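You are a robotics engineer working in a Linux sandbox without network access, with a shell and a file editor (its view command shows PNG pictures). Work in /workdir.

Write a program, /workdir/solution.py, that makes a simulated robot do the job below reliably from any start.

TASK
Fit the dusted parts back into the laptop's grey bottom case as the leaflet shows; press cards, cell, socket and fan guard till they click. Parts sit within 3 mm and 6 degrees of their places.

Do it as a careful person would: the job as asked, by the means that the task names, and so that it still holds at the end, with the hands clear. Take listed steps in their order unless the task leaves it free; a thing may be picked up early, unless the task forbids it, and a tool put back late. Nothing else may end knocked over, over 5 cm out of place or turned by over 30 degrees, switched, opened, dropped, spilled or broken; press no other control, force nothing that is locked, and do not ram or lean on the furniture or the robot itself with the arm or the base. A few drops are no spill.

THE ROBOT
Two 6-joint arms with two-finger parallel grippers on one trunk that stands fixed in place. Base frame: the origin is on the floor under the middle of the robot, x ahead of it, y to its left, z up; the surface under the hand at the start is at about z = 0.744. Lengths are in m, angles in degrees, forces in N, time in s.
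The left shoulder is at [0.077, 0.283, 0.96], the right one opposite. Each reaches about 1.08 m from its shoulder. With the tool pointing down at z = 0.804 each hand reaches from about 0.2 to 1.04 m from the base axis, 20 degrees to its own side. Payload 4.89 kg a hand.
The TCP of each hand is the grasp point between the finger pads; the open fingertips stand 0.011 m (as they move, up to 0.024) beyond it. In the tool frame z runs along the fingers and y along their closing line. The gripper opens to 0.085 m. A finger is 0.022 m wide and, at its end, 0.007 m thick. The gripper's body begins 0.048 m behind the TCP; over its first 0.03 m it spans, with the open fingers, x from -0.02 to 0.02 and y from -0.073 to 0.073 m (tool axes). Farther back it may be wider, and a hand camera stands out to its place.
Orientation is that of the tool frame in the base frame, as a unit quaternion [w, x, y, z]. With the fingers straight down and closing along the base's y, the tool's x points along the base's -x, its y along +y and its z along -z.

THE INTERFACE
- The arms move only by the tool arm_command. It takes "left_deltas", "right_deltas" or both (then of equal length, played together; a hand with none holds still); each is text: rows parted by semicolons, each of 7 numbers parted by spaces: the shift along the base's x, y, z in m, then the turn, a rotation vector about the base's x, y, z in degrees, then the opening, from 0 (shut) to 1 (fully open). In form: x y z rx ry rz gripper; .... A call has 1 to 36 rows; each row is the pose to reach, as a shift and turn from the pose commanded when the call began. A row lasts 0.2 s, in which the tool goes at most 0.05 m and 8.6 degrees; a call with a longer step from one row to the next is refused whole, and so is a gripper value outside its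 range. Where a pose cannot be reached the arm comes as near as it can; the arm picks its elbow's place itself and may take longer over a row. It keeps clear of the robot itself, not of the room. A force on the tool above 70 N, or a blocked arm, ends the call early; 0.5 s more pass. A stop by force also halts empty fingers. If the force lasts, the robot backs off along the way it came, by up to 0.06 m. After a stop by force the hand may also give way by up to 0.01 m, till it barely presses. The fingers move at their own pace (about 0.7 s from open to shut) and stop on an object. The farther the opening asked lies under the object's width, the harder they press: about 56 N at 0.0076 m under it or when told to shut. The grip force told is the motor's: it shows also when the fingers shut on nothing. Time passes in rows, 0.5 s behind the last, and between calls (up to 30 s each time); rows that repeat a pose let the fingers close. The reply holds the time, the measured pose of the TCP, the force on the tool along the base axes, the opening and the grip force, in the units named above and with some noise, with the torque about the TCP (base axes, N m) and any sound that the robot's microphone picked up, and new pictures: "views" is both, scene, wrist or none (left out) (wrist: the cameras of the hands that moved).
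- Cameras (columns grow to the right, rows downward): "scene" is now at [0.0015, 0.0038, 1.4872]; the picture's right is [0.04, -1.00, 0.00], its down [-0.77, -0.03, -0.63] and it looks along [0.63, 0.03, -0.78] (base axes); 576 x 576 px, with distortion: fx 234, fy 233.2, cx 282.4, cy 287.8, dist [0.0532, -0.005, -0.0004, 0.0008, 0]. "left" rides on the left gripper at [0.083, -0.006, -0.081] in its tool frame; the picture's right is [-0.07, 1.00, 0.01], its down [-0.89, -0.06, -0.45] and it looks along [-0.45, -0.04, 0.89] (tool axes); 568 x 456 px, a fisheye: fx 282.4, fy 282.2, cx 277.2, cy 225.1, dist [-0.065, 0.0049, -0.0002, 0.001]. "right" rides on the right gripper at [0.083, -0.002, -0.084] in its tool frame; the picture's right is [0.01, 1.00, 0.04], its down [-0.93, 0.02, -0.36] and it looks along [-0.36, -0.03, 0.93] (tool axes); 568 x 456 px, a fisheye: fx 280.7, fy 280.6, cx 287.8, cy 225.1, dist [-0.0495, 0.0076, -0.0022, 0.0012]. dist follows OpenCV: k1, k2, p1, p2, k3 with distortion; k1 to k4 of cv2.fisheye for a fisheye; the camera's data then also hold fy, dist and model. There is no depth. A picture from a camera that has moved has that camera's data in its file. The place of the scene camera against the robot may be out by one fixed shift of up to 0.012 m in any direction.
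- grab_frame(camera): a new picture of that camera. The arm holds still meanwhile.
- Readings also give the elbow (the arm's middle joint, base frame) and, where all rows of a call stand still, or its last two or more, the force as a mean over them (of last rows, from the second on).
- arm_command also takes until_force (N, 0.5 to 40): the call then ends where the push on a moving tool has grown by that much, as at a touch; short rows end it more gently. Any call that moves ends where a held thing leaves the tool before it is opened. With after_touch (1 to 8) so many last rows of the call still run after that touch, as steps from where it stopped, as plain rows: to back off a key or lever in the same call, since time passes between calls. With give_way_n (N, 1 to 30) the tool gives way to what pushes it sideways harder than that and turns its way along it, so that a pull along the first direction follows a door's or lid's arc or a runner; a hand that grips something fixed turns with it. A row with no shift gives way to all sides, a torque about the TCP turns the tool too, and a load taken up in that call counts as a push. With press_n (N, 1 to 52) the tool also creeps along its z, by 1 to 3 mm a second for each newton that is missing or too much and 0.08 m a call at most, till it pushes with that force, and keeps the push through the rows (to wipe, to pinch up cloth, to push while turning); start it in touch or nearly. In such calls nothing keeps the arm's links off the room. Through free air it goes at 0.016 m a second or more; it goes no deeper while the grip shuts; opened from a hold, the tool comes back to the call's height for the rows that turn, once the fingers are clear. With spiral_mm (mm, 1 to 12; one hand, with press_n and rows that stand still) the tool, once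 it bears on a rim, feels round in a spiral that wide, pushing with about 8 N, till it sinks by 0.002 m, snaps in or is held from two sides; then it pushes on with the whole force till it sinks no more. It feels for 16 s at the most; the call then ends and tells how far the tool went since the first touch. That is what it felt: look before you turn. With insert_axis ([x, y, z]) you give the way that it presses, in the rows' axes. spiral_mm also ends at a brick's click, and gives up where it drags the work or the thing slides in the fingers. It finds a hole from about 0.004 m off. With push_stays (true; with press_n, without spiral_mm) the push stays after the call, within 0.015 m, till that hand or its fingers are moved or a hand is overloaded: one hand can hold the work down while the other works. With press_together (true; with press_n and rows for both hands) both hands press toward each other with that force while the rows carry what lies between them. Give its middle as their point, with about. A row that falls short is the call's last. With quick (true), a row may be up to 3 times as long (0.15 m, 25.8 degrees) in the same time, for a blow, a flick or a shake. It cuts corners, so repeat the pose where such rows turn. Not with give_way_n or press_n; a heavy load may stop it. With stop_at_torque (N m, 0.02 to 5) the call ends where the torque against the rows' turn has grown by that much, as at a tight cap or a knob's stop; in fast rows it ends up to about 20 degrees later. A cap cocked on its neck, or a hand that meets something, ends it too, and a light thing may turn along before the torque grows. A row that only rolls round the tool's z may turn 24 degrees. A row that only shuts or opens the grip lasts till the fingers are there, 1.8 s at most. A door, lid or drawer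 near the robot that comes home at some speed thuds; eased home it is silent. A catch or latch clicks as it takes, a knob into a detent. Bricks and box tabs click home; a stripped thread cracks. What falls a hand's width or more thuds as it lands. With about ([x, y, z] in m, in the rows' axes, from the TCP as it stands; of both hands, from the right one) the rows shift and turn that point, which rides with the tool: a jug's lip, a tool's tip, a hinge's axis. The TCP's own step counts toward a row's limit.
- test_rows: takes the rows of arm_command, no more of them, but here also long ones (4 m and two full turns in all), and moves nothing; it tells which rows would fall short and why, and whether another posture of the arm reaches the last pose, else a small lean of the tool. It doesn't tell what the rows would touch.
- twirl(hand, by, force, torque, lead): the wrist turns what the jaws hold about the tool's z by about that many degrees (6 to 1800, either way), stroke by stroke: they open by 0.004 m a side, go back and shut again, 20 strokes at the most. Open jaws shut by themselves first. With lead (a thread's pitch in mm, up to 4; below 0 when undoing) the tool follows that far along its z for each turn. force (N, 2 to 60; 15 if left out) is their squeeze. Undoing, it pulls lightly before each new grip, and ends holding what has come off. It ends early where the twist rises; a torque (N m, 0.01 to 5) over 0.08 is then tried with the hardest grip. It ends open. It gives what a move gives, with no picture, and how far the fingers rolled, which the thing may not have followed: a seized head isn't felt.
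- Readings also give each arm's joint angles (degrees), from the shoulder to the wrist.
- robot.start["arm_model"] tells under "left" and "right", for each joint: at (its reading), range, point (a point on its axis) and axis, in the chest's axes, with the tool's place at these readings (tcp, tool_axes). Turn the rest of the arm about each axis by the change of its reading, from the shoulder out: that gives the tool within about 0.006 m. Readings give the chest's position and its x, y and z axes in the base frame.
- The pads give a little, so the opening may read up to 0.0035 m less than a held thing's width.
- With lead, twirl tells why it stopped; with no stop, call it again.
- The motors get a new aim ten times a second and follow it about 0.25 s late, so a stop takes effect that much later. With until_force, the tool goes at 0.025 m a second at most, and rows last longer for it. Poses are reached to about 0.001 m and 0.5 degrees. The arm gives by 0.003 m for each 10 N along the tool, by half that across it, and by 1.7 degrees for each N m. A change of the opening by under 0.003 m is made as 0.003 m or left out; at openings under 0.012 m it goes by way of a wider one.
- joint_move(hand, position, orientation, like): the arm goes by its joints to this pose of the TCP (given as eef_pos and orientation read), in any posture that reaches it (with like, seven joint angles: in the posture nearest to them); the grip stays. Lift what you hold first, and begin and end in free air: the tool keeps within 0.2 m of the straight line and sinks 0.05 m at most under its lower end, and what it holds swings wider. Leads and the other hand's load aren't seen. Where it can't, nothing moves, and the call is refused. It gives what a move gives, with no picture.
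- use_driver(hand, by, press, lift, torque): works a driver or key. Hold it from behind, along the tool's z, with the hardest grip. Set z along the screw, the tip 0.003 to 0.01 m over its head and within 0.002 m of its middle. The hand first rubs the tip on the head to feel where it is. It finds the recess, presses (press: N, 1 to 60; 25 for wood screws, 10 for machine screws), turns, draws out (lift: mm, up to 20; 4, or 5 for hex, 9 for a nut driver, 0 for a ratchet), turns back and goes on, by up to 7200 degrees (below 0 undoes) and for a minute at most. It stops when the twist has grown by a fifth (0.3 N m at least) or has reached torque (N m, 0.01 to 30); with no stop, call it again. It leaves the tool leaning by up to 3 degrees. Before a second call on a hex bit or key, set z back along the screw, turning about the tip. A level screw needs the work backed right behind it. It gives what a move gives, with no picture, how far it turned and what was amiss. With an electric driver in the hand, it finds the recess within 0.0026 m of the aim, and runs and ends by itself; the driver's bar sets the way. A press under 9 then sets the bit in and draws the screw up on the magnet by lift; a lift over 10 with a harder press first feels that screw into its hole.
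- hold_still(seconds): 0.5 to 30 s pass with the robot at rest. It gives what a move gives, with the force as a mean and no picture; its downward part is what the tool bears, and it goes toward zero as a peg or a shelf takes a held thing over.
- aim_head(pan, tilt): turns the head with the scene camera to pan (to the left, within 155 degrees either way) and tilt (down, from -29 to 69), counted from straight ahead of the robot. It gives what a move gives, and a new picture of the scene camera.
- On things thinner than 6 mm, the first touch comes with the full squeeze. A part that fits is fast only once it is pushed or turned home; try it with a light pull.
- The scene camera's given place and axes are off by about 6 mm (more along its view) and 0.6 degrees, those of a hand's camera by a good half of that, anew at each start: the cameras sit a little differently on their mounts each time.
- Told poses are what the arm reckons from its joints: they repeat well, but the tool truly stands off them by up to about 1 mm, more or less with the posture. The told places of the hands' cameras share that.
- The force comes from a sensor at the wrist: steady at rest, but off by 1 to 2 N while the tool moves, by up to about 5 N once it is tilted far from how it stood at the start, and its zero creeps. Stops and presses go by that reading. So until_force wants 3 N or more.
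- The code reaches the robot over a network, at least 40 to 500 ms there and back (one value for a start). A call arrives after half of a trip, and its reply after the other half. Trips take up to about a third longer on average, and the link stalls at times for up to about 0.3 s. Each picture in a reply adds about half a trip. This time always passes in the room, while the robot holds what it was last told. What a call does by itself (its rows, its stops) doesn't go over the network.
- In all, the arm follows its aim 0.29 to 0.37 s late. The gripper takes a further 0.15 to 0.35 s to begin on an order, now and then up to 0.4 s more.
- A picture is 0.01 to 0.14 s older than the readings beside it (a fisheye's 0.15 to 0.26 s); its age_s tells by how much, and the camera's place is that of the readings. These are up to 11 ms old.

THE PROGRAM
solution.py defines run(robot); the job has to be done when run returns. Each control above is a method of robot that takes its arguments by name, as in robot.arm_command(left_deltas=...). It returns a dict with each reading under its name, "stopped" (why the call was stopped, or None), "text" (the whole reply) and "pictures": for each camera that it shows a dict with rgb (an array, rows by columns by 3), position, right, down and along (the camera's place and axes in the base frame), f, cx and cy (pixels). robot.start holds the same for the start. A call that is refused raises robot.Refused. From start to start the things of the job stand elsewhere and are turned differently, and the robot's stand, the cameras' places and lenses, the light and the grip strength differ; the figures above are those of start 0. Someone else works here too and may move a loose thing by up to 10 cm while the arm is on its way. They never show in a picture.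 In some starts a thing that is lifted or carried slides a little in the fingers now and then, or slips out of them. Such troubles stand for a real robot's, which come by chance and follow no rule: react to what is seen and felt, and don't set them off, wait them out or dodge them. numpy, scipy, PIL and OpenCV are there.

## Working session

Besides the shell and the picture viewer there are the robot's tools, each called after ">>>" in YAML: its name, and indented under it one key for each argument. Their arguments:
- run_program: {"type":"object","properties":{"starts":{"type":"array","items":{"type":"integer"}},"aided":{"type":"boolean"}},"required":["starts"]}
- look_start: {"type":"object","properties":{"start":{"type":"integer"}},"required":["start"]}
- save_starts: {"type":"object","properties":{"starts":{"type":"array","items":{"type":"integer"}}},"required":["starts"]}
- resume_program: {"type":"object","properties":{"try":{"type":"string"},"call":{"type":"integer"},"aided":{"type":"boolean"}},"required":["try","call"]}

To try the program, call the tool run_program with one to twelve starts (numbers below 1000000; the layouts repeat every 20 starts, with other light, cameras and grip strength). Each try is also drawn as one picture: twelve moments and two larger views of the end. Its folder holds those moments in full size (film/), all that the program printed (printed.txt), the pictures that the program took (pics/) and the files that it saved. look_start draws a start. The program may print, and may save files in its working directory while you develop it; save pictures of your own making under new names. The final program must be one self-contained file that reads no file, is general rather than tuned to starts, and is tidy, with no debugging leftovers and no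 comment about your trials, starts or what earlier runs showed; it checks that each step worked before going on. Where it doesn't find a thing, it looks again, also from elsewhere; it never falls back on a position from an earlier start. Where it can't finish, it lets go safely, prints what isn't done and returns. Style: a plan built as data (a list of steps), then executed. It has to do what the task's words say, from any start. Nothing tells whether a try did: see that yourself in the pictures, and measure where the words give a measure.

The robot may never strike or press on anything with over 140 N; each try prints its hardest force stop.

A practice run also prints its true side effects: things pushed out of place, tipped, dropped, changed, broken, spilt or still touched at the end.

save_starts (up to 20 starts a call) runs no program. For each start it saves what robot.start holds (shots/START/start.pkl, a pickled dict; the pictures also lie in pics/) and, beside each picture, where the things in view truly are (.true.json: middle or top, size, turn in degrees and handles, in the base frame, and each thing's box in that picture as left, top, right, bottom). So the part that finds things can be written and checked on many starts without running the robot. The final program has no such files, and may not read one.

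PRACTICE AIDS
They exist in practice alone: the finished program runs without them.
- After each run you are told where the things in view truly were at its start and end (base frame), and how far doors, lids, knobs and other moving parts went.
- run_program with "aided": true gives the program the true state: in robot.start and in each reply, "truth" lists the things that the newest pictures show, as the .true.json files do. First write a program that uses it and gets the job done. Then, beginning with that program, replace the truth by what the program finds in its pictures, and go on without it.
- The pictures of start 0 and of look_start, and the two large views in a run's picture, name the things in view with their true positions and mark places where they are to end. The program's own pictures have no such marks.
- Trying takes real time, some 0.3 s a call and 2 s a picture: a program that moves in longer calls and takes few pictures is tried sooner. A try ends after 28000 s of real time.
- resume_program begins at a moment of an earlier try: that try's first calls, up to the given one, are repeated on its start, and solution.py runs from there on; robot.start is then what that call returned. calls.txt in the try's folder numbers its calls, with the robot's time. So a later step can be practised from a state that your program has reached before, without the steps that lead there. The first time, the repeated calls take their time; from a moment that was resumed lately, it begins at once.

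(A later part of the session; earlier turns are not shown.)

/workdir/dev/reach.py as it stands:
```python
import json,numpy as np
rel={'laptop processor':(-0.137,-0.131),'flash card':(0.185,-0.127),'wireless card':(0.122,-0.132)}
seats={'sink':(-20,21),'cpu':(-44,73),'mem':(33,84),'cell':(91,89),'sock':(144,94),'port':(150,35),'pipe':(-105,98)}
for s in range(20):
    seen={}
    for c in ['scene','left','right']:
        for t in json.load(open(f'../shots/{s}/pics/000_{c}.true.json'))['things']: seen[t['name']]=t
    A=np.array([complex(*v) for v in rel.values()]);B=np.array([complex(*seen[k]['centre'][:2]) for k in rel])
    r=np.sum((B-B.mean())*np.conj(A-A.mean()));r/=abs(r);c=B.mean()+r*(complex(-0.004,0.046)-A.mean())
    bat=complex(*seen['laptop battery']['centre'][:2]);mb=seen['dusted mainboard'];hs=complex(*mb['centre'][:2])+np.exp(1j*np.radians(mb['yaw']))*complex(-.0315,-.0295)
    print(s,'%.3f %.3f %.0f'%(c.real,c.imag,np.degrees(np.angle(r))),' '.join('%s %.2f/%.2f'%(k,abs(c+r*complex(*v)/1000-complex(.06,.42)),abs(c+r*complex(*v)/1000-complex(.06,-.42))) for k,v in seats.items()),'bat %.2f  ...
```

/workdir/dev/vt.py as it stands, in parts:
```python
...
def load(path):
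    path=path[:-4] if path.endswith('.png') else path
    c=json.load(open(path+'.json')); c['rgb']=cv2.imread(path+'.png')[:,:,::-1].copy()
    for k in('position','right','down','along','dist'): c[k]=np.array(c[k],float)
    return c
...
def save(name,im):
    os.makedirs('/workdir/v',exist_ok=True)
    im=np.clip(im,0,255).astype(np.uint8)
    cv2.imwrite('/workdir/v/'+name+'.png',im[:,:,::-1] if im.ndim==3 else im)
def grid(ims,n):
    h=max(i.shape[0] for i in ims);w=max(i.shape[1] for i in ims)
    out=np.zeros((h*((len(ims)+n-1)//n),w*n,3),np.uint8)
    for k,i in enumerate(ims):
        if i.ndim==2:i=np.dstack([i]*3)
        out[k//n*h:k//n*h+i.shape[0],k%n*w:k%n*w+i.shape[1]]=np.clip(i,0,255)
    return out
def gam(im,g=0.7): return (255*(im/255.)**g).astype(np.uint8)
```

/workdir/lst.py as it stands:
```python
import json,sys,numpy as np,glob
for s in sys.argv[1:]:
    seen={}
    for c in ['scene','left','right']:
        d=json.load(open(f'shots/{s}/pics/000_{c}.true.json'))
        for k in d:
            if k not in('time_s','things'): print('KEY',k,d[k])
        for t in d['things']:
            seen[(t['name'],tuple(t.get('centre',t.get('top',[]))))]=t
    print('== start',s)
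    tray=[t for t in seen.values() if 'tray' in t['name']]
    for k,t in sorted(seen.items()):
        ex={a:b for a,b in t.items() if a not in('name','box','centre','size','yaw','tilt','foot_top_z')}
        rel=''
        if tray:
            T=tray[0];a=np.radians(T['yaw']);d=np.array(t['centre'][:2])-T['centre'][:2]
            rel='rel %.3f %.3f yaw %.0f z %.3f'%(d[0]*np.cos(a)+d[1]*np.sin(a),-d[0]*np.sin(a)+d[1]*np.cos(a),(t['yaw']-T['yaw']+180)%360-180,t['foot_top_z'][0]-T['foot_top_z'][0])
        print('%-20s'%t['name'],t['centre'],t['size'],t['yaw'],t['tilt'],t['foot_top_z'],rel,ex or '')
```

View /workdir/start0/pics/000_scene.png

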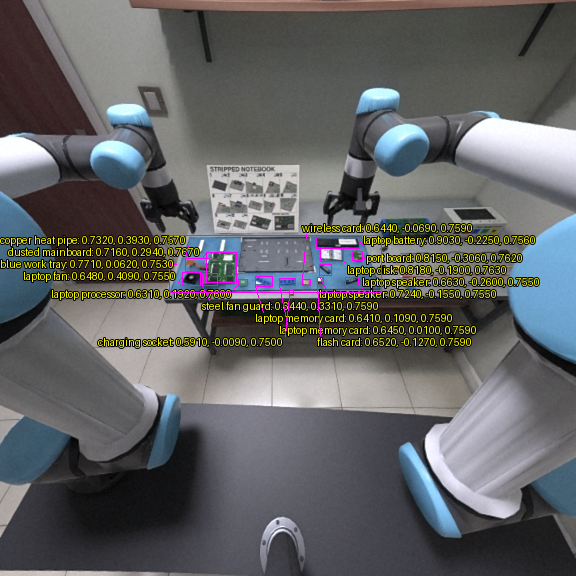

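View /workdir/v/leaf.png

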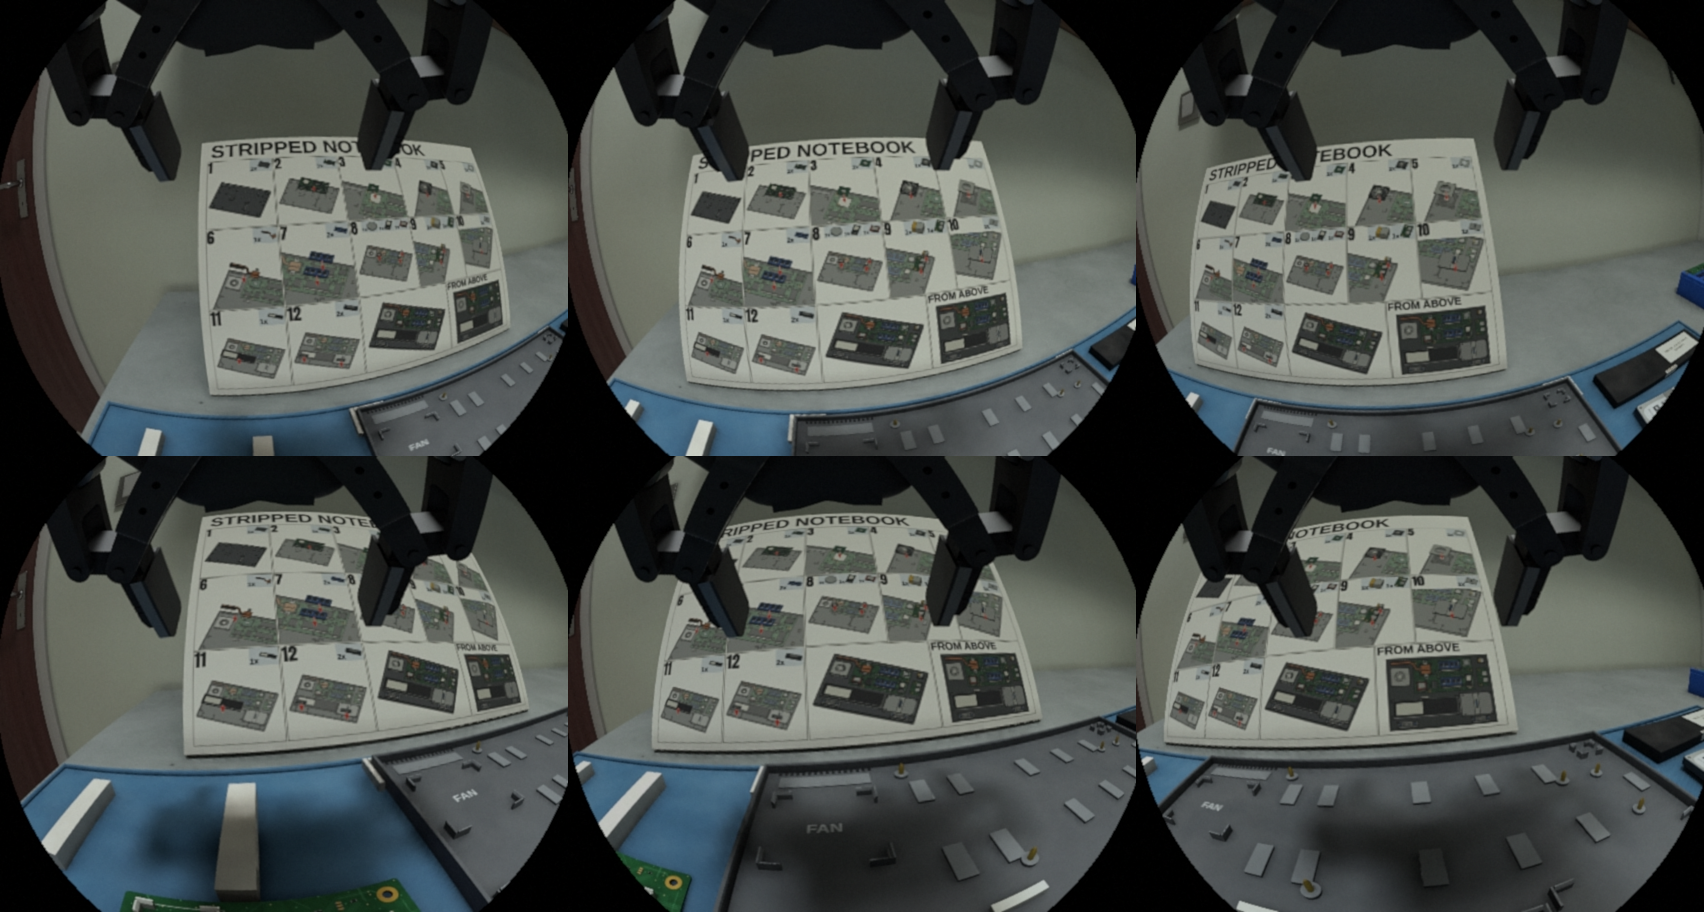

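```bash
cd /workdir; ls runs/*; for i in 1 2 3 4 5; do echo "--- ex$i"; cat dev/ex$i.py; done; cat dev/c4.py
```

```text
runs/002_start1:
pics

runs/004_start0:
calls.txt
film
film.png
pics
printed.txt
solution.py

runs/005_start0:
calls.txt
film
film.png
pics
printed.txt
solution.py

runs/006_start4:
calls.txt
data.pkl
film
film.png
pics
printed.txt
solution.py

runs/007_start7:
calls.txt
data.pkl
film
film.png
pics
printed.txt
solution.py

runs/008_start7:
calls.txt
data.pkl
film
film.png
pics
printed.txt
solution.py

runs/009_start4:
calls.txt
data.pkl
film
film.png
pics
printed.txt
solution.py
--- ex1
def run(robot):
    print(os.getcwd(), os.listdir('.'))
    print([a for a in dir(robot) if not a.startswith('_')])
    for t in robot.start.get('truth', []): print(t)
    L, R = Arm(robot, 'left'), Arm(robot, 'right')
    R.go([0.55, -0.4, 1.05])
    r = L.go([0.80, 0.18, 1.0], ry(-50) @ DOWN); print(r['text'])
    r = L.snap(); print(r['text']); print(r.keys())
    for y in (0.30, 0.18, 0.06):
        for z in (0.98, 0.86):
            r = L.go([0.87, y, z], ry(-50) @ DOWN, until_force=5); print(r['text'])
            r = L.snap()
    L.go([0.75, 0.1, 0.95], DOWN)
    for x, y in ((0.83, 0.35), (0.68, 0.35), (0.68, 0.2), (0.68, 0.05), (0.83, 0.15), (0.83, 0.0)):
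        r = L.go([x, y, 0.86], DOWN)
        r = L.snap()
        print(r.get('truth'))
    L.go([0.6, 0.4, 1.0], DOWN)
    for x, y in ((0.68, -0.1), (0.68, -0.25), (0.83, -0.25), (0.83, 0.07)):
        r = R.go([x, y, 0.86], DOWN)
        r = R.snap()
        print(r.get('truth'))
--- ex2
def run(robot):
    L, R = Arm(robot, 'left'), Arm(robot, 'right')
    R.go([0.55, -0.4, 1.05])
    BL=np.array([0.9596, 0.3794, 0.743]);BR=np.array([0.9855,-0.0388,0.743]);TL=np.array([1.107,0.386,1.003])
    u=(BR-BL)/np.linalg.norm(BR-BL); v=(TL-BL)/np.linalg.norm(TL-BL); n=np.cross(u,v)
    L.go([0.7,0.3,1.0], rz(150)@DOWN, g=1)
    Rt = ry(-65)@rz(150)@DOWN
    r=L.go([0.85,0.3,1.0], Rt); print(r['text'])
    cam=np.array([0.083,-0.006,-0.081])
    for b,al in ((0.235,(0.05,0.13,0.21,0.29,0.37)),(0.145,(0.37,0.29,0.21,0.13,0.05)),(0.055,(0.05,0.13,0.23,0.35))):
        for a in al:
            tgt=BL+u*a+v*b
            d=Rt@np.array([-0.25,0,1.0])
            # TCP 0.035 off the sheet
            off=Rt@cam
            t=(0.035+off@n)/-(d@n)
            p=tgt-d*t-off
            if p[2]<0.81: p=p+v*(0.81-p[2])/v[2]
            r=L.go(p,Rt,step=0.03); print(p,L.p,L.f)
            L.snap()
    L.go([0.85,0.3,1.0])
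--- ex3
def look(A, tgt, yaw, tilt, h, ahead=20):
    # camera h above the target, which is seen `ahead` degrees off the vertical
    Rt = rz(yaw) @ ry(-tilt) @ DOWN
    cam = np.array(tgt) + rz(yaw) @ np.array([-h*np.tan(np.radians(ahead)), 0, h])
    p = cam - Rt @ np.array([0.083, -0.004, -0.082])
    while abs(yaw - A.yaw) > 150:
        A.yaw += 100*np.sign(yaw-A.yaw); A.go(A.cp+[0,0,0.01], rz(A.yaw)@DOWN)
    A.yaw = yaw
    A.go(p, Rt, hold=1)
    r = A.snap()
    pic = dict(r['pictures'][A.side]); pic.update(side=A.side, p=A.p, R=A.R, cp=A.cp, cR=A.cR, tgt=tgt, yaw=yaw, tilt=tilt, joints=A.r[A.side+'_joint angles'])
    PICS.append(pic)
PICS=[]
def run(robot):
    L, R = Arm(robot, 'left'), Arm(robot, 'right'); L.yaw=R.yaw=0
    R.go([0.5, -0.45, 1.0])
    L.go([0.7,0.3,0.95])
    a=np.radians(135); mb=np.array([0.855,0.288,0.768])
    left=[mb+rz(135)@[x,y,0] for x,y in((-0.06,0.028),(-0.06,-0.028),(0.0,-0.028),(0.0,0.028),(0.06,0.028),(0.06,-0.028))]
    left+=[[0.711,0.36,0.768],[0.711,0.29,0.768],[0.622,0.401,0.764],[0.625,0.292,0.765],[0.61,0.185,0.765],[0.611,0.077,0.765]]
    for k,yaw in enumerate((-135,-45,45,135)):
        for t in (left if k%2==0 else left[::-1]):
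            far = t[0]>0.8 and abs(yaw)>90
            look(L,t,yaw,10 if far else 22,0.105 if far else 0.088)
    for t in left: look(L,t,0,0,0.12,ahead=0)
    L.go([0.5,0.45,1.0],DOWN)
    R.go([0.65,-0.2,0.95])
    right=[[0.621,-0.024,0.765],[0.62,-0.133,0.765],[0.65,-0.225,0.765],[0.773,-0.268,0.768],[0.781,-0.358,0.767],[0.886,-0.295,0.766]]
    for k,yaw in enumerate((-135,-45,45,135)):
        for t in (right if k%2==0 else right[::-1]):
            look(R,t,yaw,22,0.085)
    for t in right: look(R,t,0,0,0.12,ahead=0)
    pickle.dump(PICS,open('data.pkl','wb'))
--- ex4
def look(A, tgt, yaw, tilt, h, ahead=20):
    # camera h above the target, which is seen `ahead` degrees off the vertical
    Rt = rz(yaw) @ ry(-tilt) @ DOWN
    cam = np.array(tgt) + rz(yaw) @ np.array([-h*np.tan(np.radians(ahead)), 0, h])
    p = cam - Rt @ np.array([0.083, -0.004, -0.082])
    while abs(yaw - A.yaw) > 150:
        A.yaw += 100*np.sign(yaw-A.yaw); A.go(A.cp+[0,0,0.01], rz(A.yaw)@DOWN)
    A.yaw = yaw
    A.go(p, Rt, hold=1)
    r = A.snap()
    pic = dict(r['pictures'][A.side]); pic.update(side=A.side, p=A.p, R=A.R, cp=A.cp, cR=A.cR, tgt=tgt, yaw=yaw, tilt=tilt, joints=A.r[A.side+'_joint angles'])
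    PICS.append(pic)
PICS=[]
def run(robot):
    L, R = Arm(robot, 'left'), Arm(robot, 'right'); L.yaw=R.yaw=0
    mb=np.array([t for t in robot.start['truth'] if 'mainb' in t['name']][0]['centre'])-[0,0,0.005]
    R.go([0.5, -0.45, 1.0])
    for A in (L,R):
        A.go(mb+[0,0,0.15])
        for k in range(4): look(A,mb,0,0,0.14)
        for yaw in range(-140,141,20): look(A,mb,yaw,0,0.14)
        for ah in (-5,10,30): look(A,mb,0,0,0.14,ah)
        for dy in (-0.06,0.06): look(A,mb+[0,dy,0],0,0,0.14); PICS[-1]['tgt']=mb
        for h in (0.18,0.24): look(A,mb,0,0,h)
        for t in (20,10,-10,-20): look(A,mb,0,t,0.17,20+t)
        r=A.go([1.05,0.4 if A is L else -0.4,1.15],DOWN); print(r['text'],r['stopped'],r.keys())
        A.go([0.5,0.55 if A is L else -0.5,1.0],DOWN)
    pickle.dump(PICS,open('data.pkl','wb'))
--- ex5
def look(A, tgt, yaw, tilt, h, ahead=20):
    # camera h above the target, which is seen `ahead` degrees off the vertical
    Rt = rz(yaw) @ ry(-tilt) @ DOWN
    cam = np.array(tgt) + rz(yaw) @ np.array([-h*np.tan(np.radians(ahead)), 0, h])
    p = cam - Rt @ np.array([0.083, -0.004, -0.082])
    while abs(yaw - A.yaw) > 150:
        A.yaw += 100*np.sign(yaw-A.yaw); A.go(A.cp+[0,0,0.01], rz(A.yaw)@DOWN)
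    A.yaw = yaw
    A.go(p, Rt, hold=1)
    r = A.snap()
    pic = dict(r['pictures'][A.side]); pic.update(side=A.side, p=A.p, R=A.R, cp=A.cp, cR=A.cR, tgt=tgt, yaw=yaw, tilt=tilt, joints=A.r[A.side+'_joint angles'])
    PICS.append(pic)
PICS=[]
def shot(A,tgt,tag):
    r = A.snap()
    pic = dict(r['pictures'][A.side]); pic.update(side=A.side, p=A.p, R=A.R, cp=A.cp, cR=A.cR, tgt=tgt, yaw=tag, tilt=0, joints=A.r[A.side+'_joint angles'])
    PICS.append(pic)
def run(robot):
    L, R = Arm(robot, 'left'), Arm(robot, 'right'); L.yaw=R.yaw=0
    mb=np.array([t for t in robot.start['truth'] if 'mainb' in t['name']][0]['centre'])-[0,0,0.005]
    R.go([0.5, -0.45, 1.0])
    A=L
    p0=mb+[0.03,0,0.058]
    A.go(p0,hold=5); shot(A,mb,'0')
    seq=[(5,0,0),(10,0,0),(15,0,0),(20,0,0),(25,0,0),(30,0,0),(60,0,0),(30,0,0),(25,0,0),(20,0,0),(15,0,0),(10,0,0),(5,0,0),(0,0,0),(0,10,0),(0,20,0),(0,10,0),(0,0,0),(0,0,10),(0,0,20),(0,0,40),(0,0,20),(0,0,10),(0,0,0),(.3,0,0),(.6,0,0),(.9,0,0),(.9,.3,0),(.9,.6,0),(.9,.9,0),(.9,.9,-.3),(.9,.9,-.6),(.6,.6,-.6),(.3,.3,-.6),(0,0,0)]
    for d in seq:
        A.go(p0+np.array(d)/1000); shot(A,mb,str(d))
        A.take(robot.hold_still(seconds=0.6)); shot(A,mb,'  later')
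    pickle.dump(PICS,open('data.pkl','wb'))
from sfm import *
A=pickle.load(open('../runs/009_start4/data.pkl','rb'));out=[]
for side in('left','right'):
    P=[p for p in A if p['side']==side]
    pairs=matches(P,res=0.00035,W=0.22,near=0.13,cap=60);print(len(pairs))
    x,o=solve(P,pairs,0.12,0.02); out+=o
    print(x[6:].reshape(-1,6).std(0))
pickle.dump(out,open('cal4.pkl','wb'))
```

```bash
cd /workdir/dev; cat > t1.py <<'E'
from mv import *
P=pickle.load(open('cal4.pkl','rb'))
ims=[gam(p['rgb']) for p in [P[2],P[8],P[14],P[18+12],P[36+1],P[72+2],P[72+3],P[72+7],P[36+7]]]
save('a',grid(ims,3))
E
python t1.py
```

```text
(no output)
```

View /workdir/v/a.png

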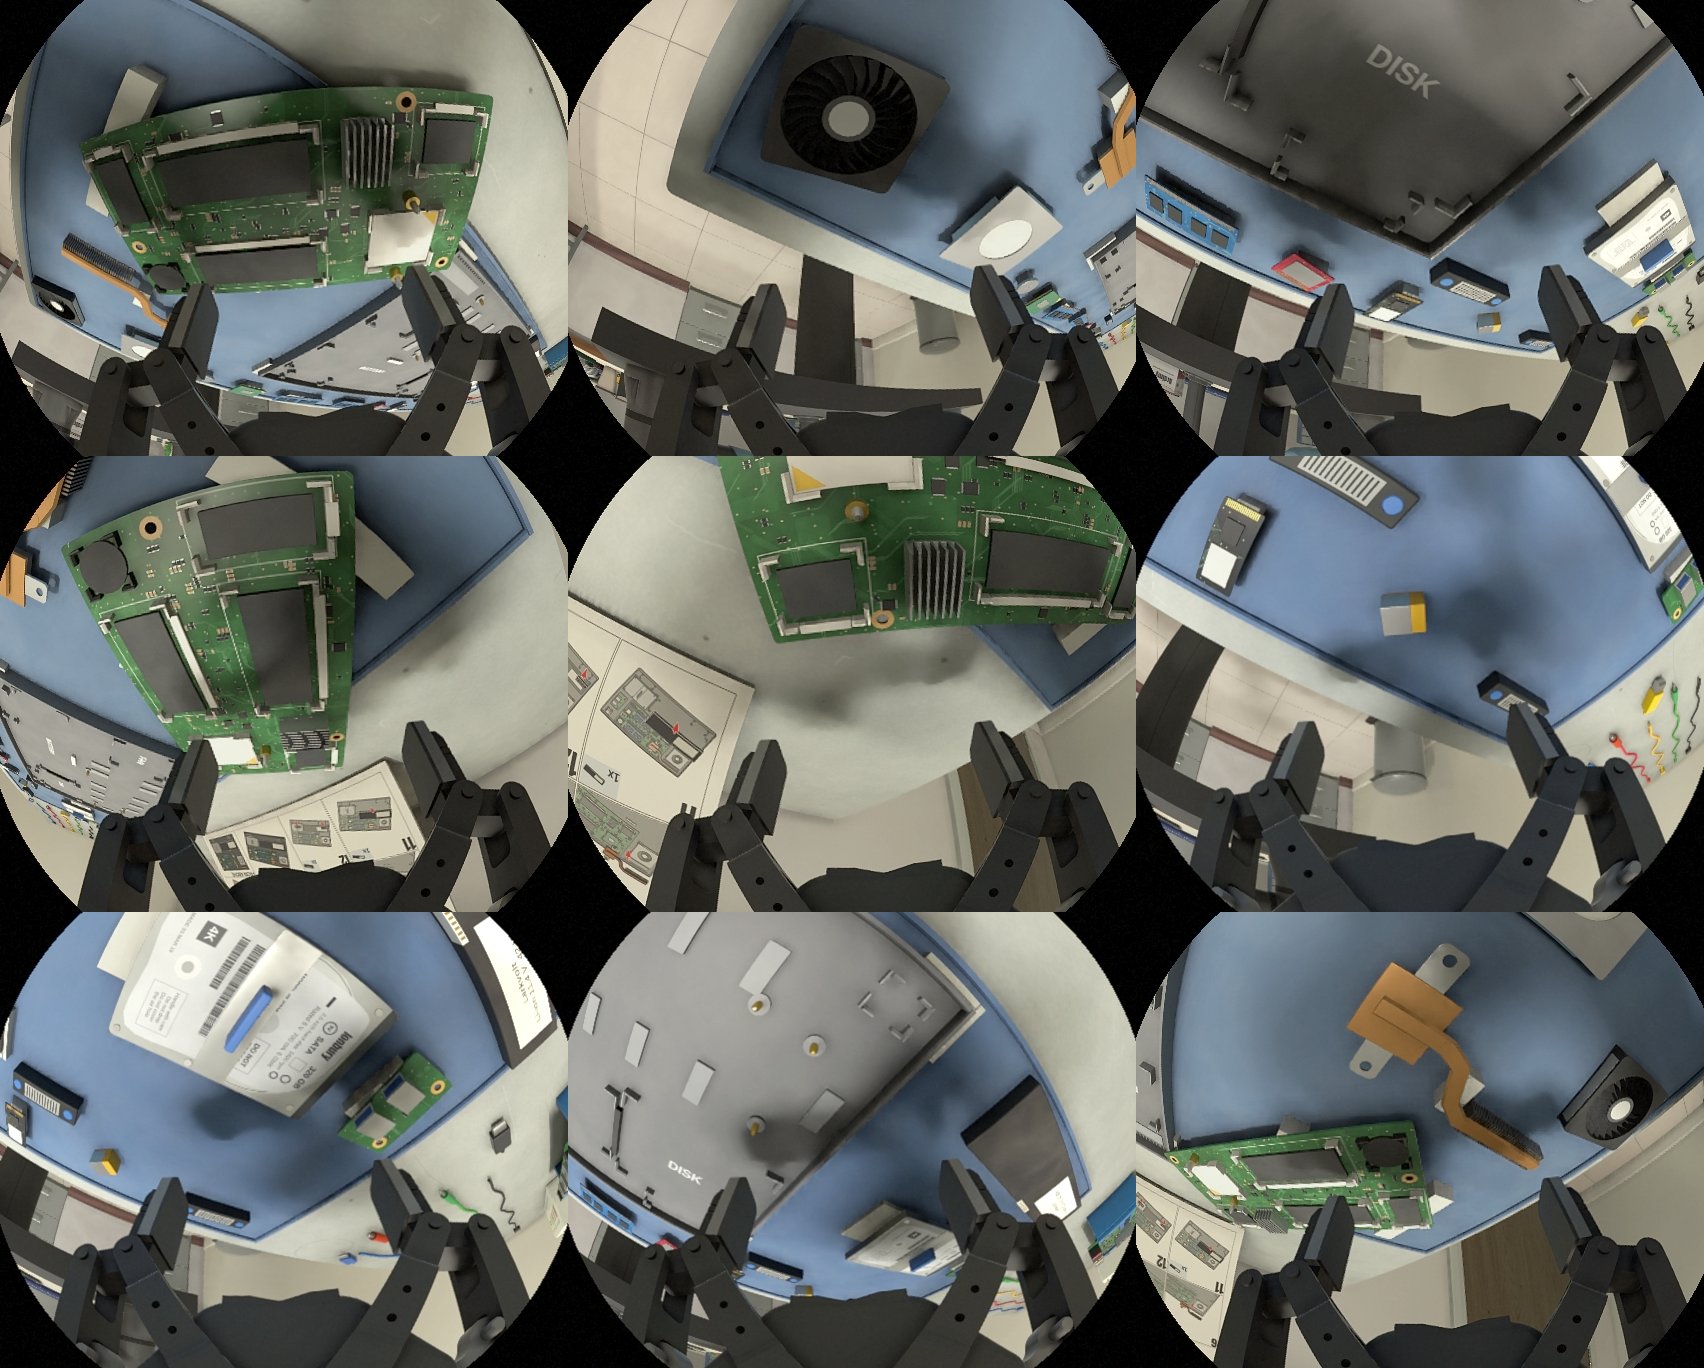

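```bash
cd /workdir/dev; cat > t1.py <<'E'
from mv import *
import json
np.set_printoptions(precision=2,suppress=True,linewidth=200)
P=pickle.load(open('../runs/008_start7/data.pkl','rb'))
c0=P[0]['position']-P[0]['cp']
for a,p in zip(P[1::2],P[2::2]): print(a['yaw'],(p['p']-p['cp'])*1000,(p['position']-p['cp']-c0)*1000)
for s in range(20):
    seen={}
    for c in ['scene','left','right']:
        for t in json.load(open(f'../shots/{s}/pics/000_{c}.true.json'))['things']: seen[t['name']]=t
    print(s,[ (k,v['centre'],v['yaw'],v['size']) for k,v in seen.items() if 'tray' in k or 'case' in k])
E
python t1.py; python reach.py | cut -c1-200; head -c 1500 ../runs/008_start7/calls.txt
```

```text
(5, 0, 0) [-0.1 -0.2  0.4] [-0.5 -0.1  0.1]
(10, 0, 0) [0.1 0.7 0.5] [-0.1  0.5  0.5]
(15, 0, 0) [0.2 0.6 0.4] [0.  0.6 0.6]
(20, 0, 0) [0.2 0.4 0.4] [-0.2  0.3  0.4]
(25, 0, 0) [0.3 0.1 0.4] [-0.3  0.   0.4]
(30, 0, 0) [0.3 0.  0.2] [-0.3 -0.1  0.3]
(60, 0, 0) [0.  0.5 0.1] [-0.4  0.4 -0.1]
(30, 0, 0) [-0.5  0.3 -0. ] [-0.7  0.3  0. ]
(25, 0, 0) [ 0.2  0.4 -0.2] [-0.2  0.4 -0.1]
(20, 0, 0) [-0.3  0.7 -0.3] [-0.6  0.6  0. ]
(15, 0, 0) [ 0.6 -0.2 -0.5] [ 0.2 -0.2 -0.3]
(10, 0, 0) [ 0.4 -0.1 -0.5] [ 0.  -0.1 -0.5]
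(5, 0, 0) [0.1 0.2 0.3] [-0.3  0.2  0.3]
(0, 0, 0) [0.4 0.  0.2] [0.1 0.2 0.1]
(0, 10, 0) [-0.5 -0.2  0.1] [-0.8 -0.1  0.1]
(0, 20, 0) [ 0.1 -0.   0.1] [-0.3  0.3 -0.2]
(0, 10, 0) [-0.3  0.7  0.1] [-0.6  0.7  0.2]
(0, 0, 0) [ 0.2  0.7 -0.2] [-0.1  0.4  0. ]
(0, 0, 10) [0.2 0.7 0.2] [-0.2  0.8  0.3]
(0, 0, 20) [ 0.   0.4 -0.5] [-0.3  0.6 -0.6]
(0, 0, 40) [-0.3  0.6 -0.1] [-0.6  0.5 -0.1]
(0, 0, 20) [-0.1  0.4  0.3] [-0.4  0.4  0.1]
(0, 0, 10) [ 0.1  0.4 -0.3] [-0.1  0.5 -0.2]
(0, 0, 0) [-0.1  0.3 -0. ] [-0.2  0.4  0. ]
(0.3, 0, 0) [-0.4  0.3 -0. ] [-0.5  0.4  0. ]
(0.6, 0, 0) [-0.7  0.3 -0. ] [-0.8  0.4  0. ]
(0.9, 0, 0) [ 0.1  0.3 -0. ] [ 0.   0.3 -0.1]
(0.9, 0.3, 0) [ 0.1 -0.  -0. ] [ 0.   0.  -0.1]
(0.9, 0.6, 0) [ 0.1 -0.3 -0. ] [ 0.  -0.3 -0.1]
(0.9, 0.9, 0) [ 0.1  0.5 -0.1] [0.  0.5 0. ]
(0.9, 0.9, -0.3) [0.1 0.5 0.2] [0.  0.5 0.3]
(0.9, 0.9, -0.6) [0.1 0.5 0.5] [0.  0.5 0.6]
(0.6, 0.6, -0.6) [0.4 0.8 0.5] [0.3 0.8 0.6]
(0.3, 0.3, -0.6) [-0.2 -0.1 -0.5] [-0.6  0.2 -0.3]
(0, 0, 0) [0.2 0.3 0.1] [-0.2  0.4  0. ]
0 [('blue work tray', [0.771, 0.062, 0.753], -87.0, [0.85, 0.34, 0.018])]
1 []
2 []
3 []
4 []
5 []
6 []
7 []
8 []
9 []
10 []
11 []
12 []
13 []
14 [('blue work tray', [0.753, 0.073, 0.742], -88.0, [0.85, 0.34, 0.018])]
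15 []
16 []
17 []
18 []
19 []
0 0.815 0.069 -87 sink 0.84/0.93 cpu 0.88/0.98 mem 0.92/0.96 cell 0.95/0.94 sock 0.99/0.93 port 0.94/0.87 pipe 0.88/1.04 bat 0.87 mb 0.69
1 0.754 -0.053 -92 sink 0.85/0.81 cpu 0.88/0.87 mem 0.93/0.84 cell 0.96/0.83 sock 1.00/0.81 port 0.96/0.75 pipe 0.88/0.92 bat 0.76 mb 0.67
2 0.852 0.036 -90 sink 0.89/0.94 cpu 0.93/1.00 mem 0.97/0.97 cell 1.00/0.95 sock 1.03/0.94 port 0.98/0.88 pipe 0.93/1.05 bat 0.88 mb 0.73
3 0.825 -0.196 -93 sink 0.99/0.82 cpu 1.02/0.88 mem 1.07/0.87 cell 1.11/0.86 sock 1.14/0.85 port 1.10/0.79 pipe 1.01/0.93 bat 0.82 mb 0.86
4 0.789 0.030 -88 sink 0.84/0.88 cpu 0.87/0.94 mem 0.92/0.92 cell 0.95/0.90 sock 0.98/0.88 port 0.94/0.83 pipe 0.87/0.99 bat 0.84 mb 0.85
5 0.885 -0.048 -86 sink 0.96/0.93 cpu 0.99/0.99 mem 1.04/0.97 cell 1.07/0.96 sock 1.11/0.96 port 1.07/0.90 pipe 0.98/1.04 bat 0.91 mb 0.96
6 0.863 -0.017 -83 sink 0.92/0.92 cpu 0.95/0.98 mem 1.00/0.97 cell 1.04/0.96 sock 1.08/0.95 port 1.03/0.89 pipe 0.94/1.03 bat 0.93 mb 0.62
7 0.853 -0.022 -92 sink 0.92/0.92 cpu 0.96/0.97 mem 1.00/0.95 cell 1.03/0.93 sock 1.06/0.92 port 1.01/0.86 pipe 0.96/1.02 bat 0.87 mb 0.80
8 0.793 -0.097 -94 sink 0.91/0.83 cpu 0.94/0.89 mem 0.99/0.86 cell 1.02/0.85 sock 1.05/0.83 port 1.01/0.78 pipe 0.94/0.94 bat 0.78 mb 0.75
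9 0.777 0.045 -89 sink 0.82/0.88 cpu 0.86/0.94 mem 0.90/0.91 cell 0.93/0.89 sock 0.96/0.87 port 0.92/0.82 pipe 0.86/0.99 bat 0.81 mb 0.77
10 0.789 -0.074 -89 sink 0.89/0.83 cpu 0.92/0.89 mem 0.97/0.87 cell 1.01/0.86 sock 1.04/0.85 port 1.00/0.79 pipe 0.91/0.94 bat 0.81 mb 0.73
11 0.701 -0.056 -88 sink 0.80/0.77 cpu 0.83/0.82 mem 0.88/0.80 cell 0.92/0.78 sock 0.96/0.77 port 0.92/0.71 pipe 0.82/0.87 bat 0.72 mb 0.70
12 0.783 0.087 -84 sink 0.80/0.91 cpu 0.84/0.97 mem 0.89/0.94 cell 0.92/0.92 sock 0.95/0.91 port 0.91/0.85 pipe 0.84/1.02 bat 0.85 mb 0.55
13 0.706 -0.125 -89 sink 0.85/0.74 cpu 0.88/0.79 mem 0.93/0.78 cell 0.97/0.76 sock 1.01/0.76 port 0.97/0.70 pipe 0.86/0.84 bat 0.73 mb 0.56
14 0.803 0.077 -89 sink 0.83/0.92 cpu 0.87/0.98 mem 0.91/0.95 cell 0.94/0.93 sock 0.97/0.91 port 0.92/0.85 pipe 0.87/1.03 bat 0.85 mb 0.61
15 0.814 0.069 -84 sink 0.84/0.93 cpu 0.87/0.98 mem 0.92/0.96 cell 0.96/0.94 sock 0.99/0.93 port 0.95/0.87 pipe 0.87/1.03 bat 0.86 mb 0.83
16 0.813 0.013 -83 sink 0.86/0.90 cpu 0.89/0.95 mem 0.94/0.94 cell 0.98/0.92 sock 1.02/0.92 port 0.98/0.86 pipe 0.89/1.00 bat 0.89 mb 0.60
17 0.819 -0.006 -91 sink 0.88/0.89 cpu 0.92/0.95 mem 0.96/0.92 cell 0.99/0.90 sock 1.02/0.89 port 0.98/0.83 pipe 0.92/1.00 bat 0.83 mb 0.72
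18 0.818 -0.100 -93 sink 0.93/0.85 cpu 0.96/0.91 mem 1.01/0.89 cell 1.04/0.87 sock 1.08/0.86 port 1.03/0.80 pipe 0.96/0.96 bat 0.81 mb 0.84
19 0.806 -0.079 -97 sink 0.91/0.85 cpu 0.95/0.91 mem 0.99/0.88 cell 1.02/0.86 sock 1.05/0.84 port 1.00/0.79 pipe 0.95/0.96 bat 0.79 mb 0.88
1 1.6 s arm_command
2 5.3 s arm_command
3 5.3 s grab_frame
4 6.2 s arm_command
5 6.2 s grab_frame
6 7.4 s hold_still
7 7.5 s grab_frame
8 8.3 s arm_command
9 8.4 s grab_frame
10 9.5 s hold_still
11 9.6 s grab_frame
12 10.4 s arm_command
13 10.5 s grab_frame
14 11.7 s hold_still
15 11.7 s grab_frame
16 12.6 s arm_command
17 12.6 s grab_frame
18 13.8 s hold_still
19 13.8 s grab_frame
20 14.7 s arm_command
21 14.8 s grab_frame
22 15.9 s hold_still
23 16.0 s grab_frame
24 16.9 s arm_command
25 16.9 s grab_frame
26 18.1 s hold_still
27 18.1 s grab_frame
28 19.0 s arm_command
29 19.0 s grab_frame
30 20.2 s hold_still
31 20.3 s grab_frame
32 21.1 s arm_command
33 21.2 s grab_frame
34 22.4 s hold_still
35 22.4 s grab_frame
36 23.3 s arm_command
37 23.3 s grab_frame
38 24.5 s hold_still
39 24.5 s grab_frame
40 25.4 s arm_command
41 25.4 s grab_frame
42 26.6 s hold_still
43 26.6 s grab_frame
44 27.5 s arm_command
45 27.6 s grab_frame
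46 28.7 s hold_still
47 28.8 s grab_frame
48 29.6 s arm_command
49 29.7 s grab_frame
50 30.9 s hold_still
51 30.9 s grab_frame
52 31.8 s arm_command
53 31.8 s grab_frame
54 33.0 s hold_still
55 33.0 s grab_frame
56 33.9 s arm_command
57 33.9 s grab_frame
58 35.1 s hold_still
59 35.2 s grab_frame
60 36.0 s arm_command
61 36.1 s grab_frame
62 37.2 s hold_still
63 37.3 s grab_frame
64 38.2 s arm_command
65 38.2 s grab_frame
66 39.4 s hold_still
67 39.4 s grab_frame
68 40.3 s arm_command
69 40.3 s grab_frame
70 41.5 s hold_still
71 41.5 s grab_frame
72 42.4 s 
```

```bash
cd /workdir; python -c "
import pickle
s=pickle.load(open('shots/0/start.pkl','rb'))
print(s.keys()); print(s['arm_model']); print(s['text'][:1500])"; python lst.py 0 | cut -c1-170
```

```text
dict_keys(['stopped', 'text', 'time_s', 'left_eef_pos', 'left_orientation', 'left_wrist_force', 'left_torque', 'left_gripper_width', 'left_finger_force', 'left_joint angles', 'left_elbow', 'right_eef_pos', 'right_orientation', 'right_wrist_force', 'right_torque', 'right_gripper_width', 'right_finger_force', 'right_joint angles', 'right_elbow', 'chest position', 'chest axes', 'head pan, tilt', 'pictures', 'arm_model'])
{'left': {'at': [-7.16, 6.66, 0.0, 98.05, 104.59, 90.01, -7.14], 'range': [[-170.0, 170.0], [-95.0, 112.0], [0.0, 0.0], [2.0, 164.0], [-66.0, 273.0], [-170.0, 170.0], [-175.0, 175.0]], 'point': [[0.06, 0.42, 0.0], [0.0772, 0.2831, 0.0], [0.0772, 0.2831, 0.0], [0.1098, 0.4192, 0.4221], [0.486, 0.4665, 0.3226], [0.5018, 0.3405, 0.3226], [0.6008, 0.3529, 0.2224]], 'axis': [[0.0, 0.0, -1.0], [-0.1247, 0.9922, 0.0], [0.0, 0.0, 0.0], [-0.1247, 0.9922, 0.0], [0.1247, -0.9922, 0.0], [0.9922, 0.1247, -0.0022], [0.0022, 0.0001, 1.0]], 'slides': [False, False, False, False, False, False, False], 'tcp': [0.6005, 0.3529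, 0.0803], 'tool_axes': [[-1.0, -0.0003, 0.0022], [-0.0003, 1.0, -0.0001], [-0.0022, -0.0001, -1.0]]}, 'right': {'at': [12.4, 14.66, 0.0, 83.56, 98.25, 90.01, 12.39], 'range': [[-170.0, 170.0], [-95.0, 112.0], [0.0, 0.0], [2.0, 164.0], [-66.0, 273.0], [-170.0, 170.0], [-175.0, 175.0]], 'point': [[0.06, -0.42, 0.0], [0.0304, -0.2852, 0.0], [0.0304, -0.2852, 0.0], [0.1635, -0.3901, 0.4112], [0.5424, -0.3068, 0.3552], [0.5152, -0.1827, 0.3552], [0.6129, -0.1612, 0.2552]], 'axis': [[0.0, 0.0, 1.0], [-0.2148, 0.9767, 0.0], [0.0, 0.0, 0.0], [-0.2148, 0.9767, 0.0], [0.2148, -0.9767, 0.0], [-0.9767, -0.2148, -0.0006], [0.0007, 0.0, -1.0]], 'slides': [False, False, False, False, False, False, False], 'tcp': [0.613, -0.1612, 0.1132], 'tool_axes': [[-1.0, -0.0002, -0.0007], [-0.0002, 1.0, 0.0], [0.0007, 0.0, -1.0]]}}
time_s: 0.0
left_eef_pos: [0.6004, 0.353, 1.0402]
left_orientation: [-0.001, 0.0, 1.0, 0.0]
left_wrist_force: [0.0, 0.0, 0.0]
left_torque: [0.0, 0.0, 0.0]
left_gripper_width: 0.0851
left_finger_force: 0.1
left_joint angles: [-7.2, 6.7, 0.0, 98.1, 104.6, 90.0, -7.1]
left_elbow: [0.1101, 0.4192, 1.3819]
right_eef_pos: [0.613, -0.1612, 1.0731]
right_orientation: [0.0, 0.0, 1.0, 0.0]
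right_wrist_force: [0.0, 0.0, 0.0]
right_torque: [0.0, 0.0, 0.0]
right_gripper_width: 0.0851
right_finger_force: 0.1
right_joint angles: [12.4, 14.7, 0.0, 83.6, 98.2, 90.0, 12.4]
right_elbow: [0.164, -0.39, 1.371]
chest position: [-0.0, 0.0001, 0.9599]
chest axes: [[1.0, 0.0001, 0.0], [-0.0001, 1.0, 0.0], [0.0, 0.0, 1.0]]
head pan, tilt: [2.5, 50.8]
== start 0
blue work tray       [0.771, 0.062, 0.753] [0.85, 0.34, 0.018] -87.0 0 [0.744, 0.762] rel 0.000 0.000 yaw 0 z 0.000 
charging socket      [0.591, -0.009, 0.75] [0.018, 0.014, 0.012] 18.0 0 [0.744, 0.756] rel 0.061 -0.183 yaw 105 z 0.000 
copper heat pipe     [0.732, 0.393, 0.757] [0.125, 0.064, 0.014] 87.0 0 [0.75, 0.763] rel -0.333 -0.022 yaw 174 z 0.006 
dusted mainboard     [0.716, 0.294, 0.767] [0.19, 0.11, 0.015] -172.0 6 [0.75, 0.784] rel -0.235 -0.043 yaw -85 z 0.006 
flash card           [0.652, -0.127, 0.759] [0.022, 0.042, 0.003] -93.0 0 [0.758, 0.761] rel 0.183 -0.129 yaw -6 z 0.014 
laptop battery       [0.903, -0.225, 0.756] [0.2, 0.054, 0.012] 92.0 0 [0.75, 0.762] rel 0.294 0.117 yaw 179 z 0.006 
laptop disk          [0.818, -0.19, 0.763] [0.1, 0.07, 0.019] 85.0 0 [0.754, 0.773] rel 0.254 0.034 yaw 172 z 0.010 
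laptop fan           [0.648, 0.409, 0.755] [0.054, 0.054, 0.01] 168.0 0 [0.75, 0.76] rel -0.353 -0.105 yaw -105 z 0.006 
laptop memory card   [0.641, 0.109, 0.759] [0.068, 0.03, 0.003] 64.0 0 [0.758, 0.761] rel -0.054 -0.127 yaw 151 z 0.014 
laptop memory card   [0.645, 0.01, 0.759] [0.068, 0.03, 0.003] 99.0 0 [0.758, 0.761] rel 0.045 -0.129 yaw -174 z 0.014 
laptop processor     [0.631, 0.192, 0.76] [0.035, 0.035, 0.004] 100.0 0 [0.758, 0.762] rel -0.137 -0.133 yaw -173 z 0.014 
laptop speaker       [0.663, -0.26, 0.755] [0.056, 0.016, 0.011] -64.0 0 [0.75, 0.761] rel 0.316 -0.125 yaw 23 z 0.006 
laptop speaker       [0.724, -0.155, 0.755] [0.056, 0.016, 0.011] -141.0 0 [0.75, 0.761] rel 0.214 -0.058 yaw -54 z 0.006 
port board           [0.815, -0.306, 0.762] [0.036, 0.062, 0.009] -87.0 0 [0.758, 0.767] rel 0.370 0.025 yaw 0 z 0.014 
steel fan guard      [0.644, 0.331, 0.759] [0.058, 0.058, 0.005] 98.0 0 [0.757, 0.762] rel -0.275 -0.113 yaw -175 z 0.013 
wireless card        [0.644, -0.069, 0.759] [0.03, 0.027, 0.003] 73.0 0 [0.758, 0.761] rel 0.124 -0.134 yaw 160 z 0.014 
```

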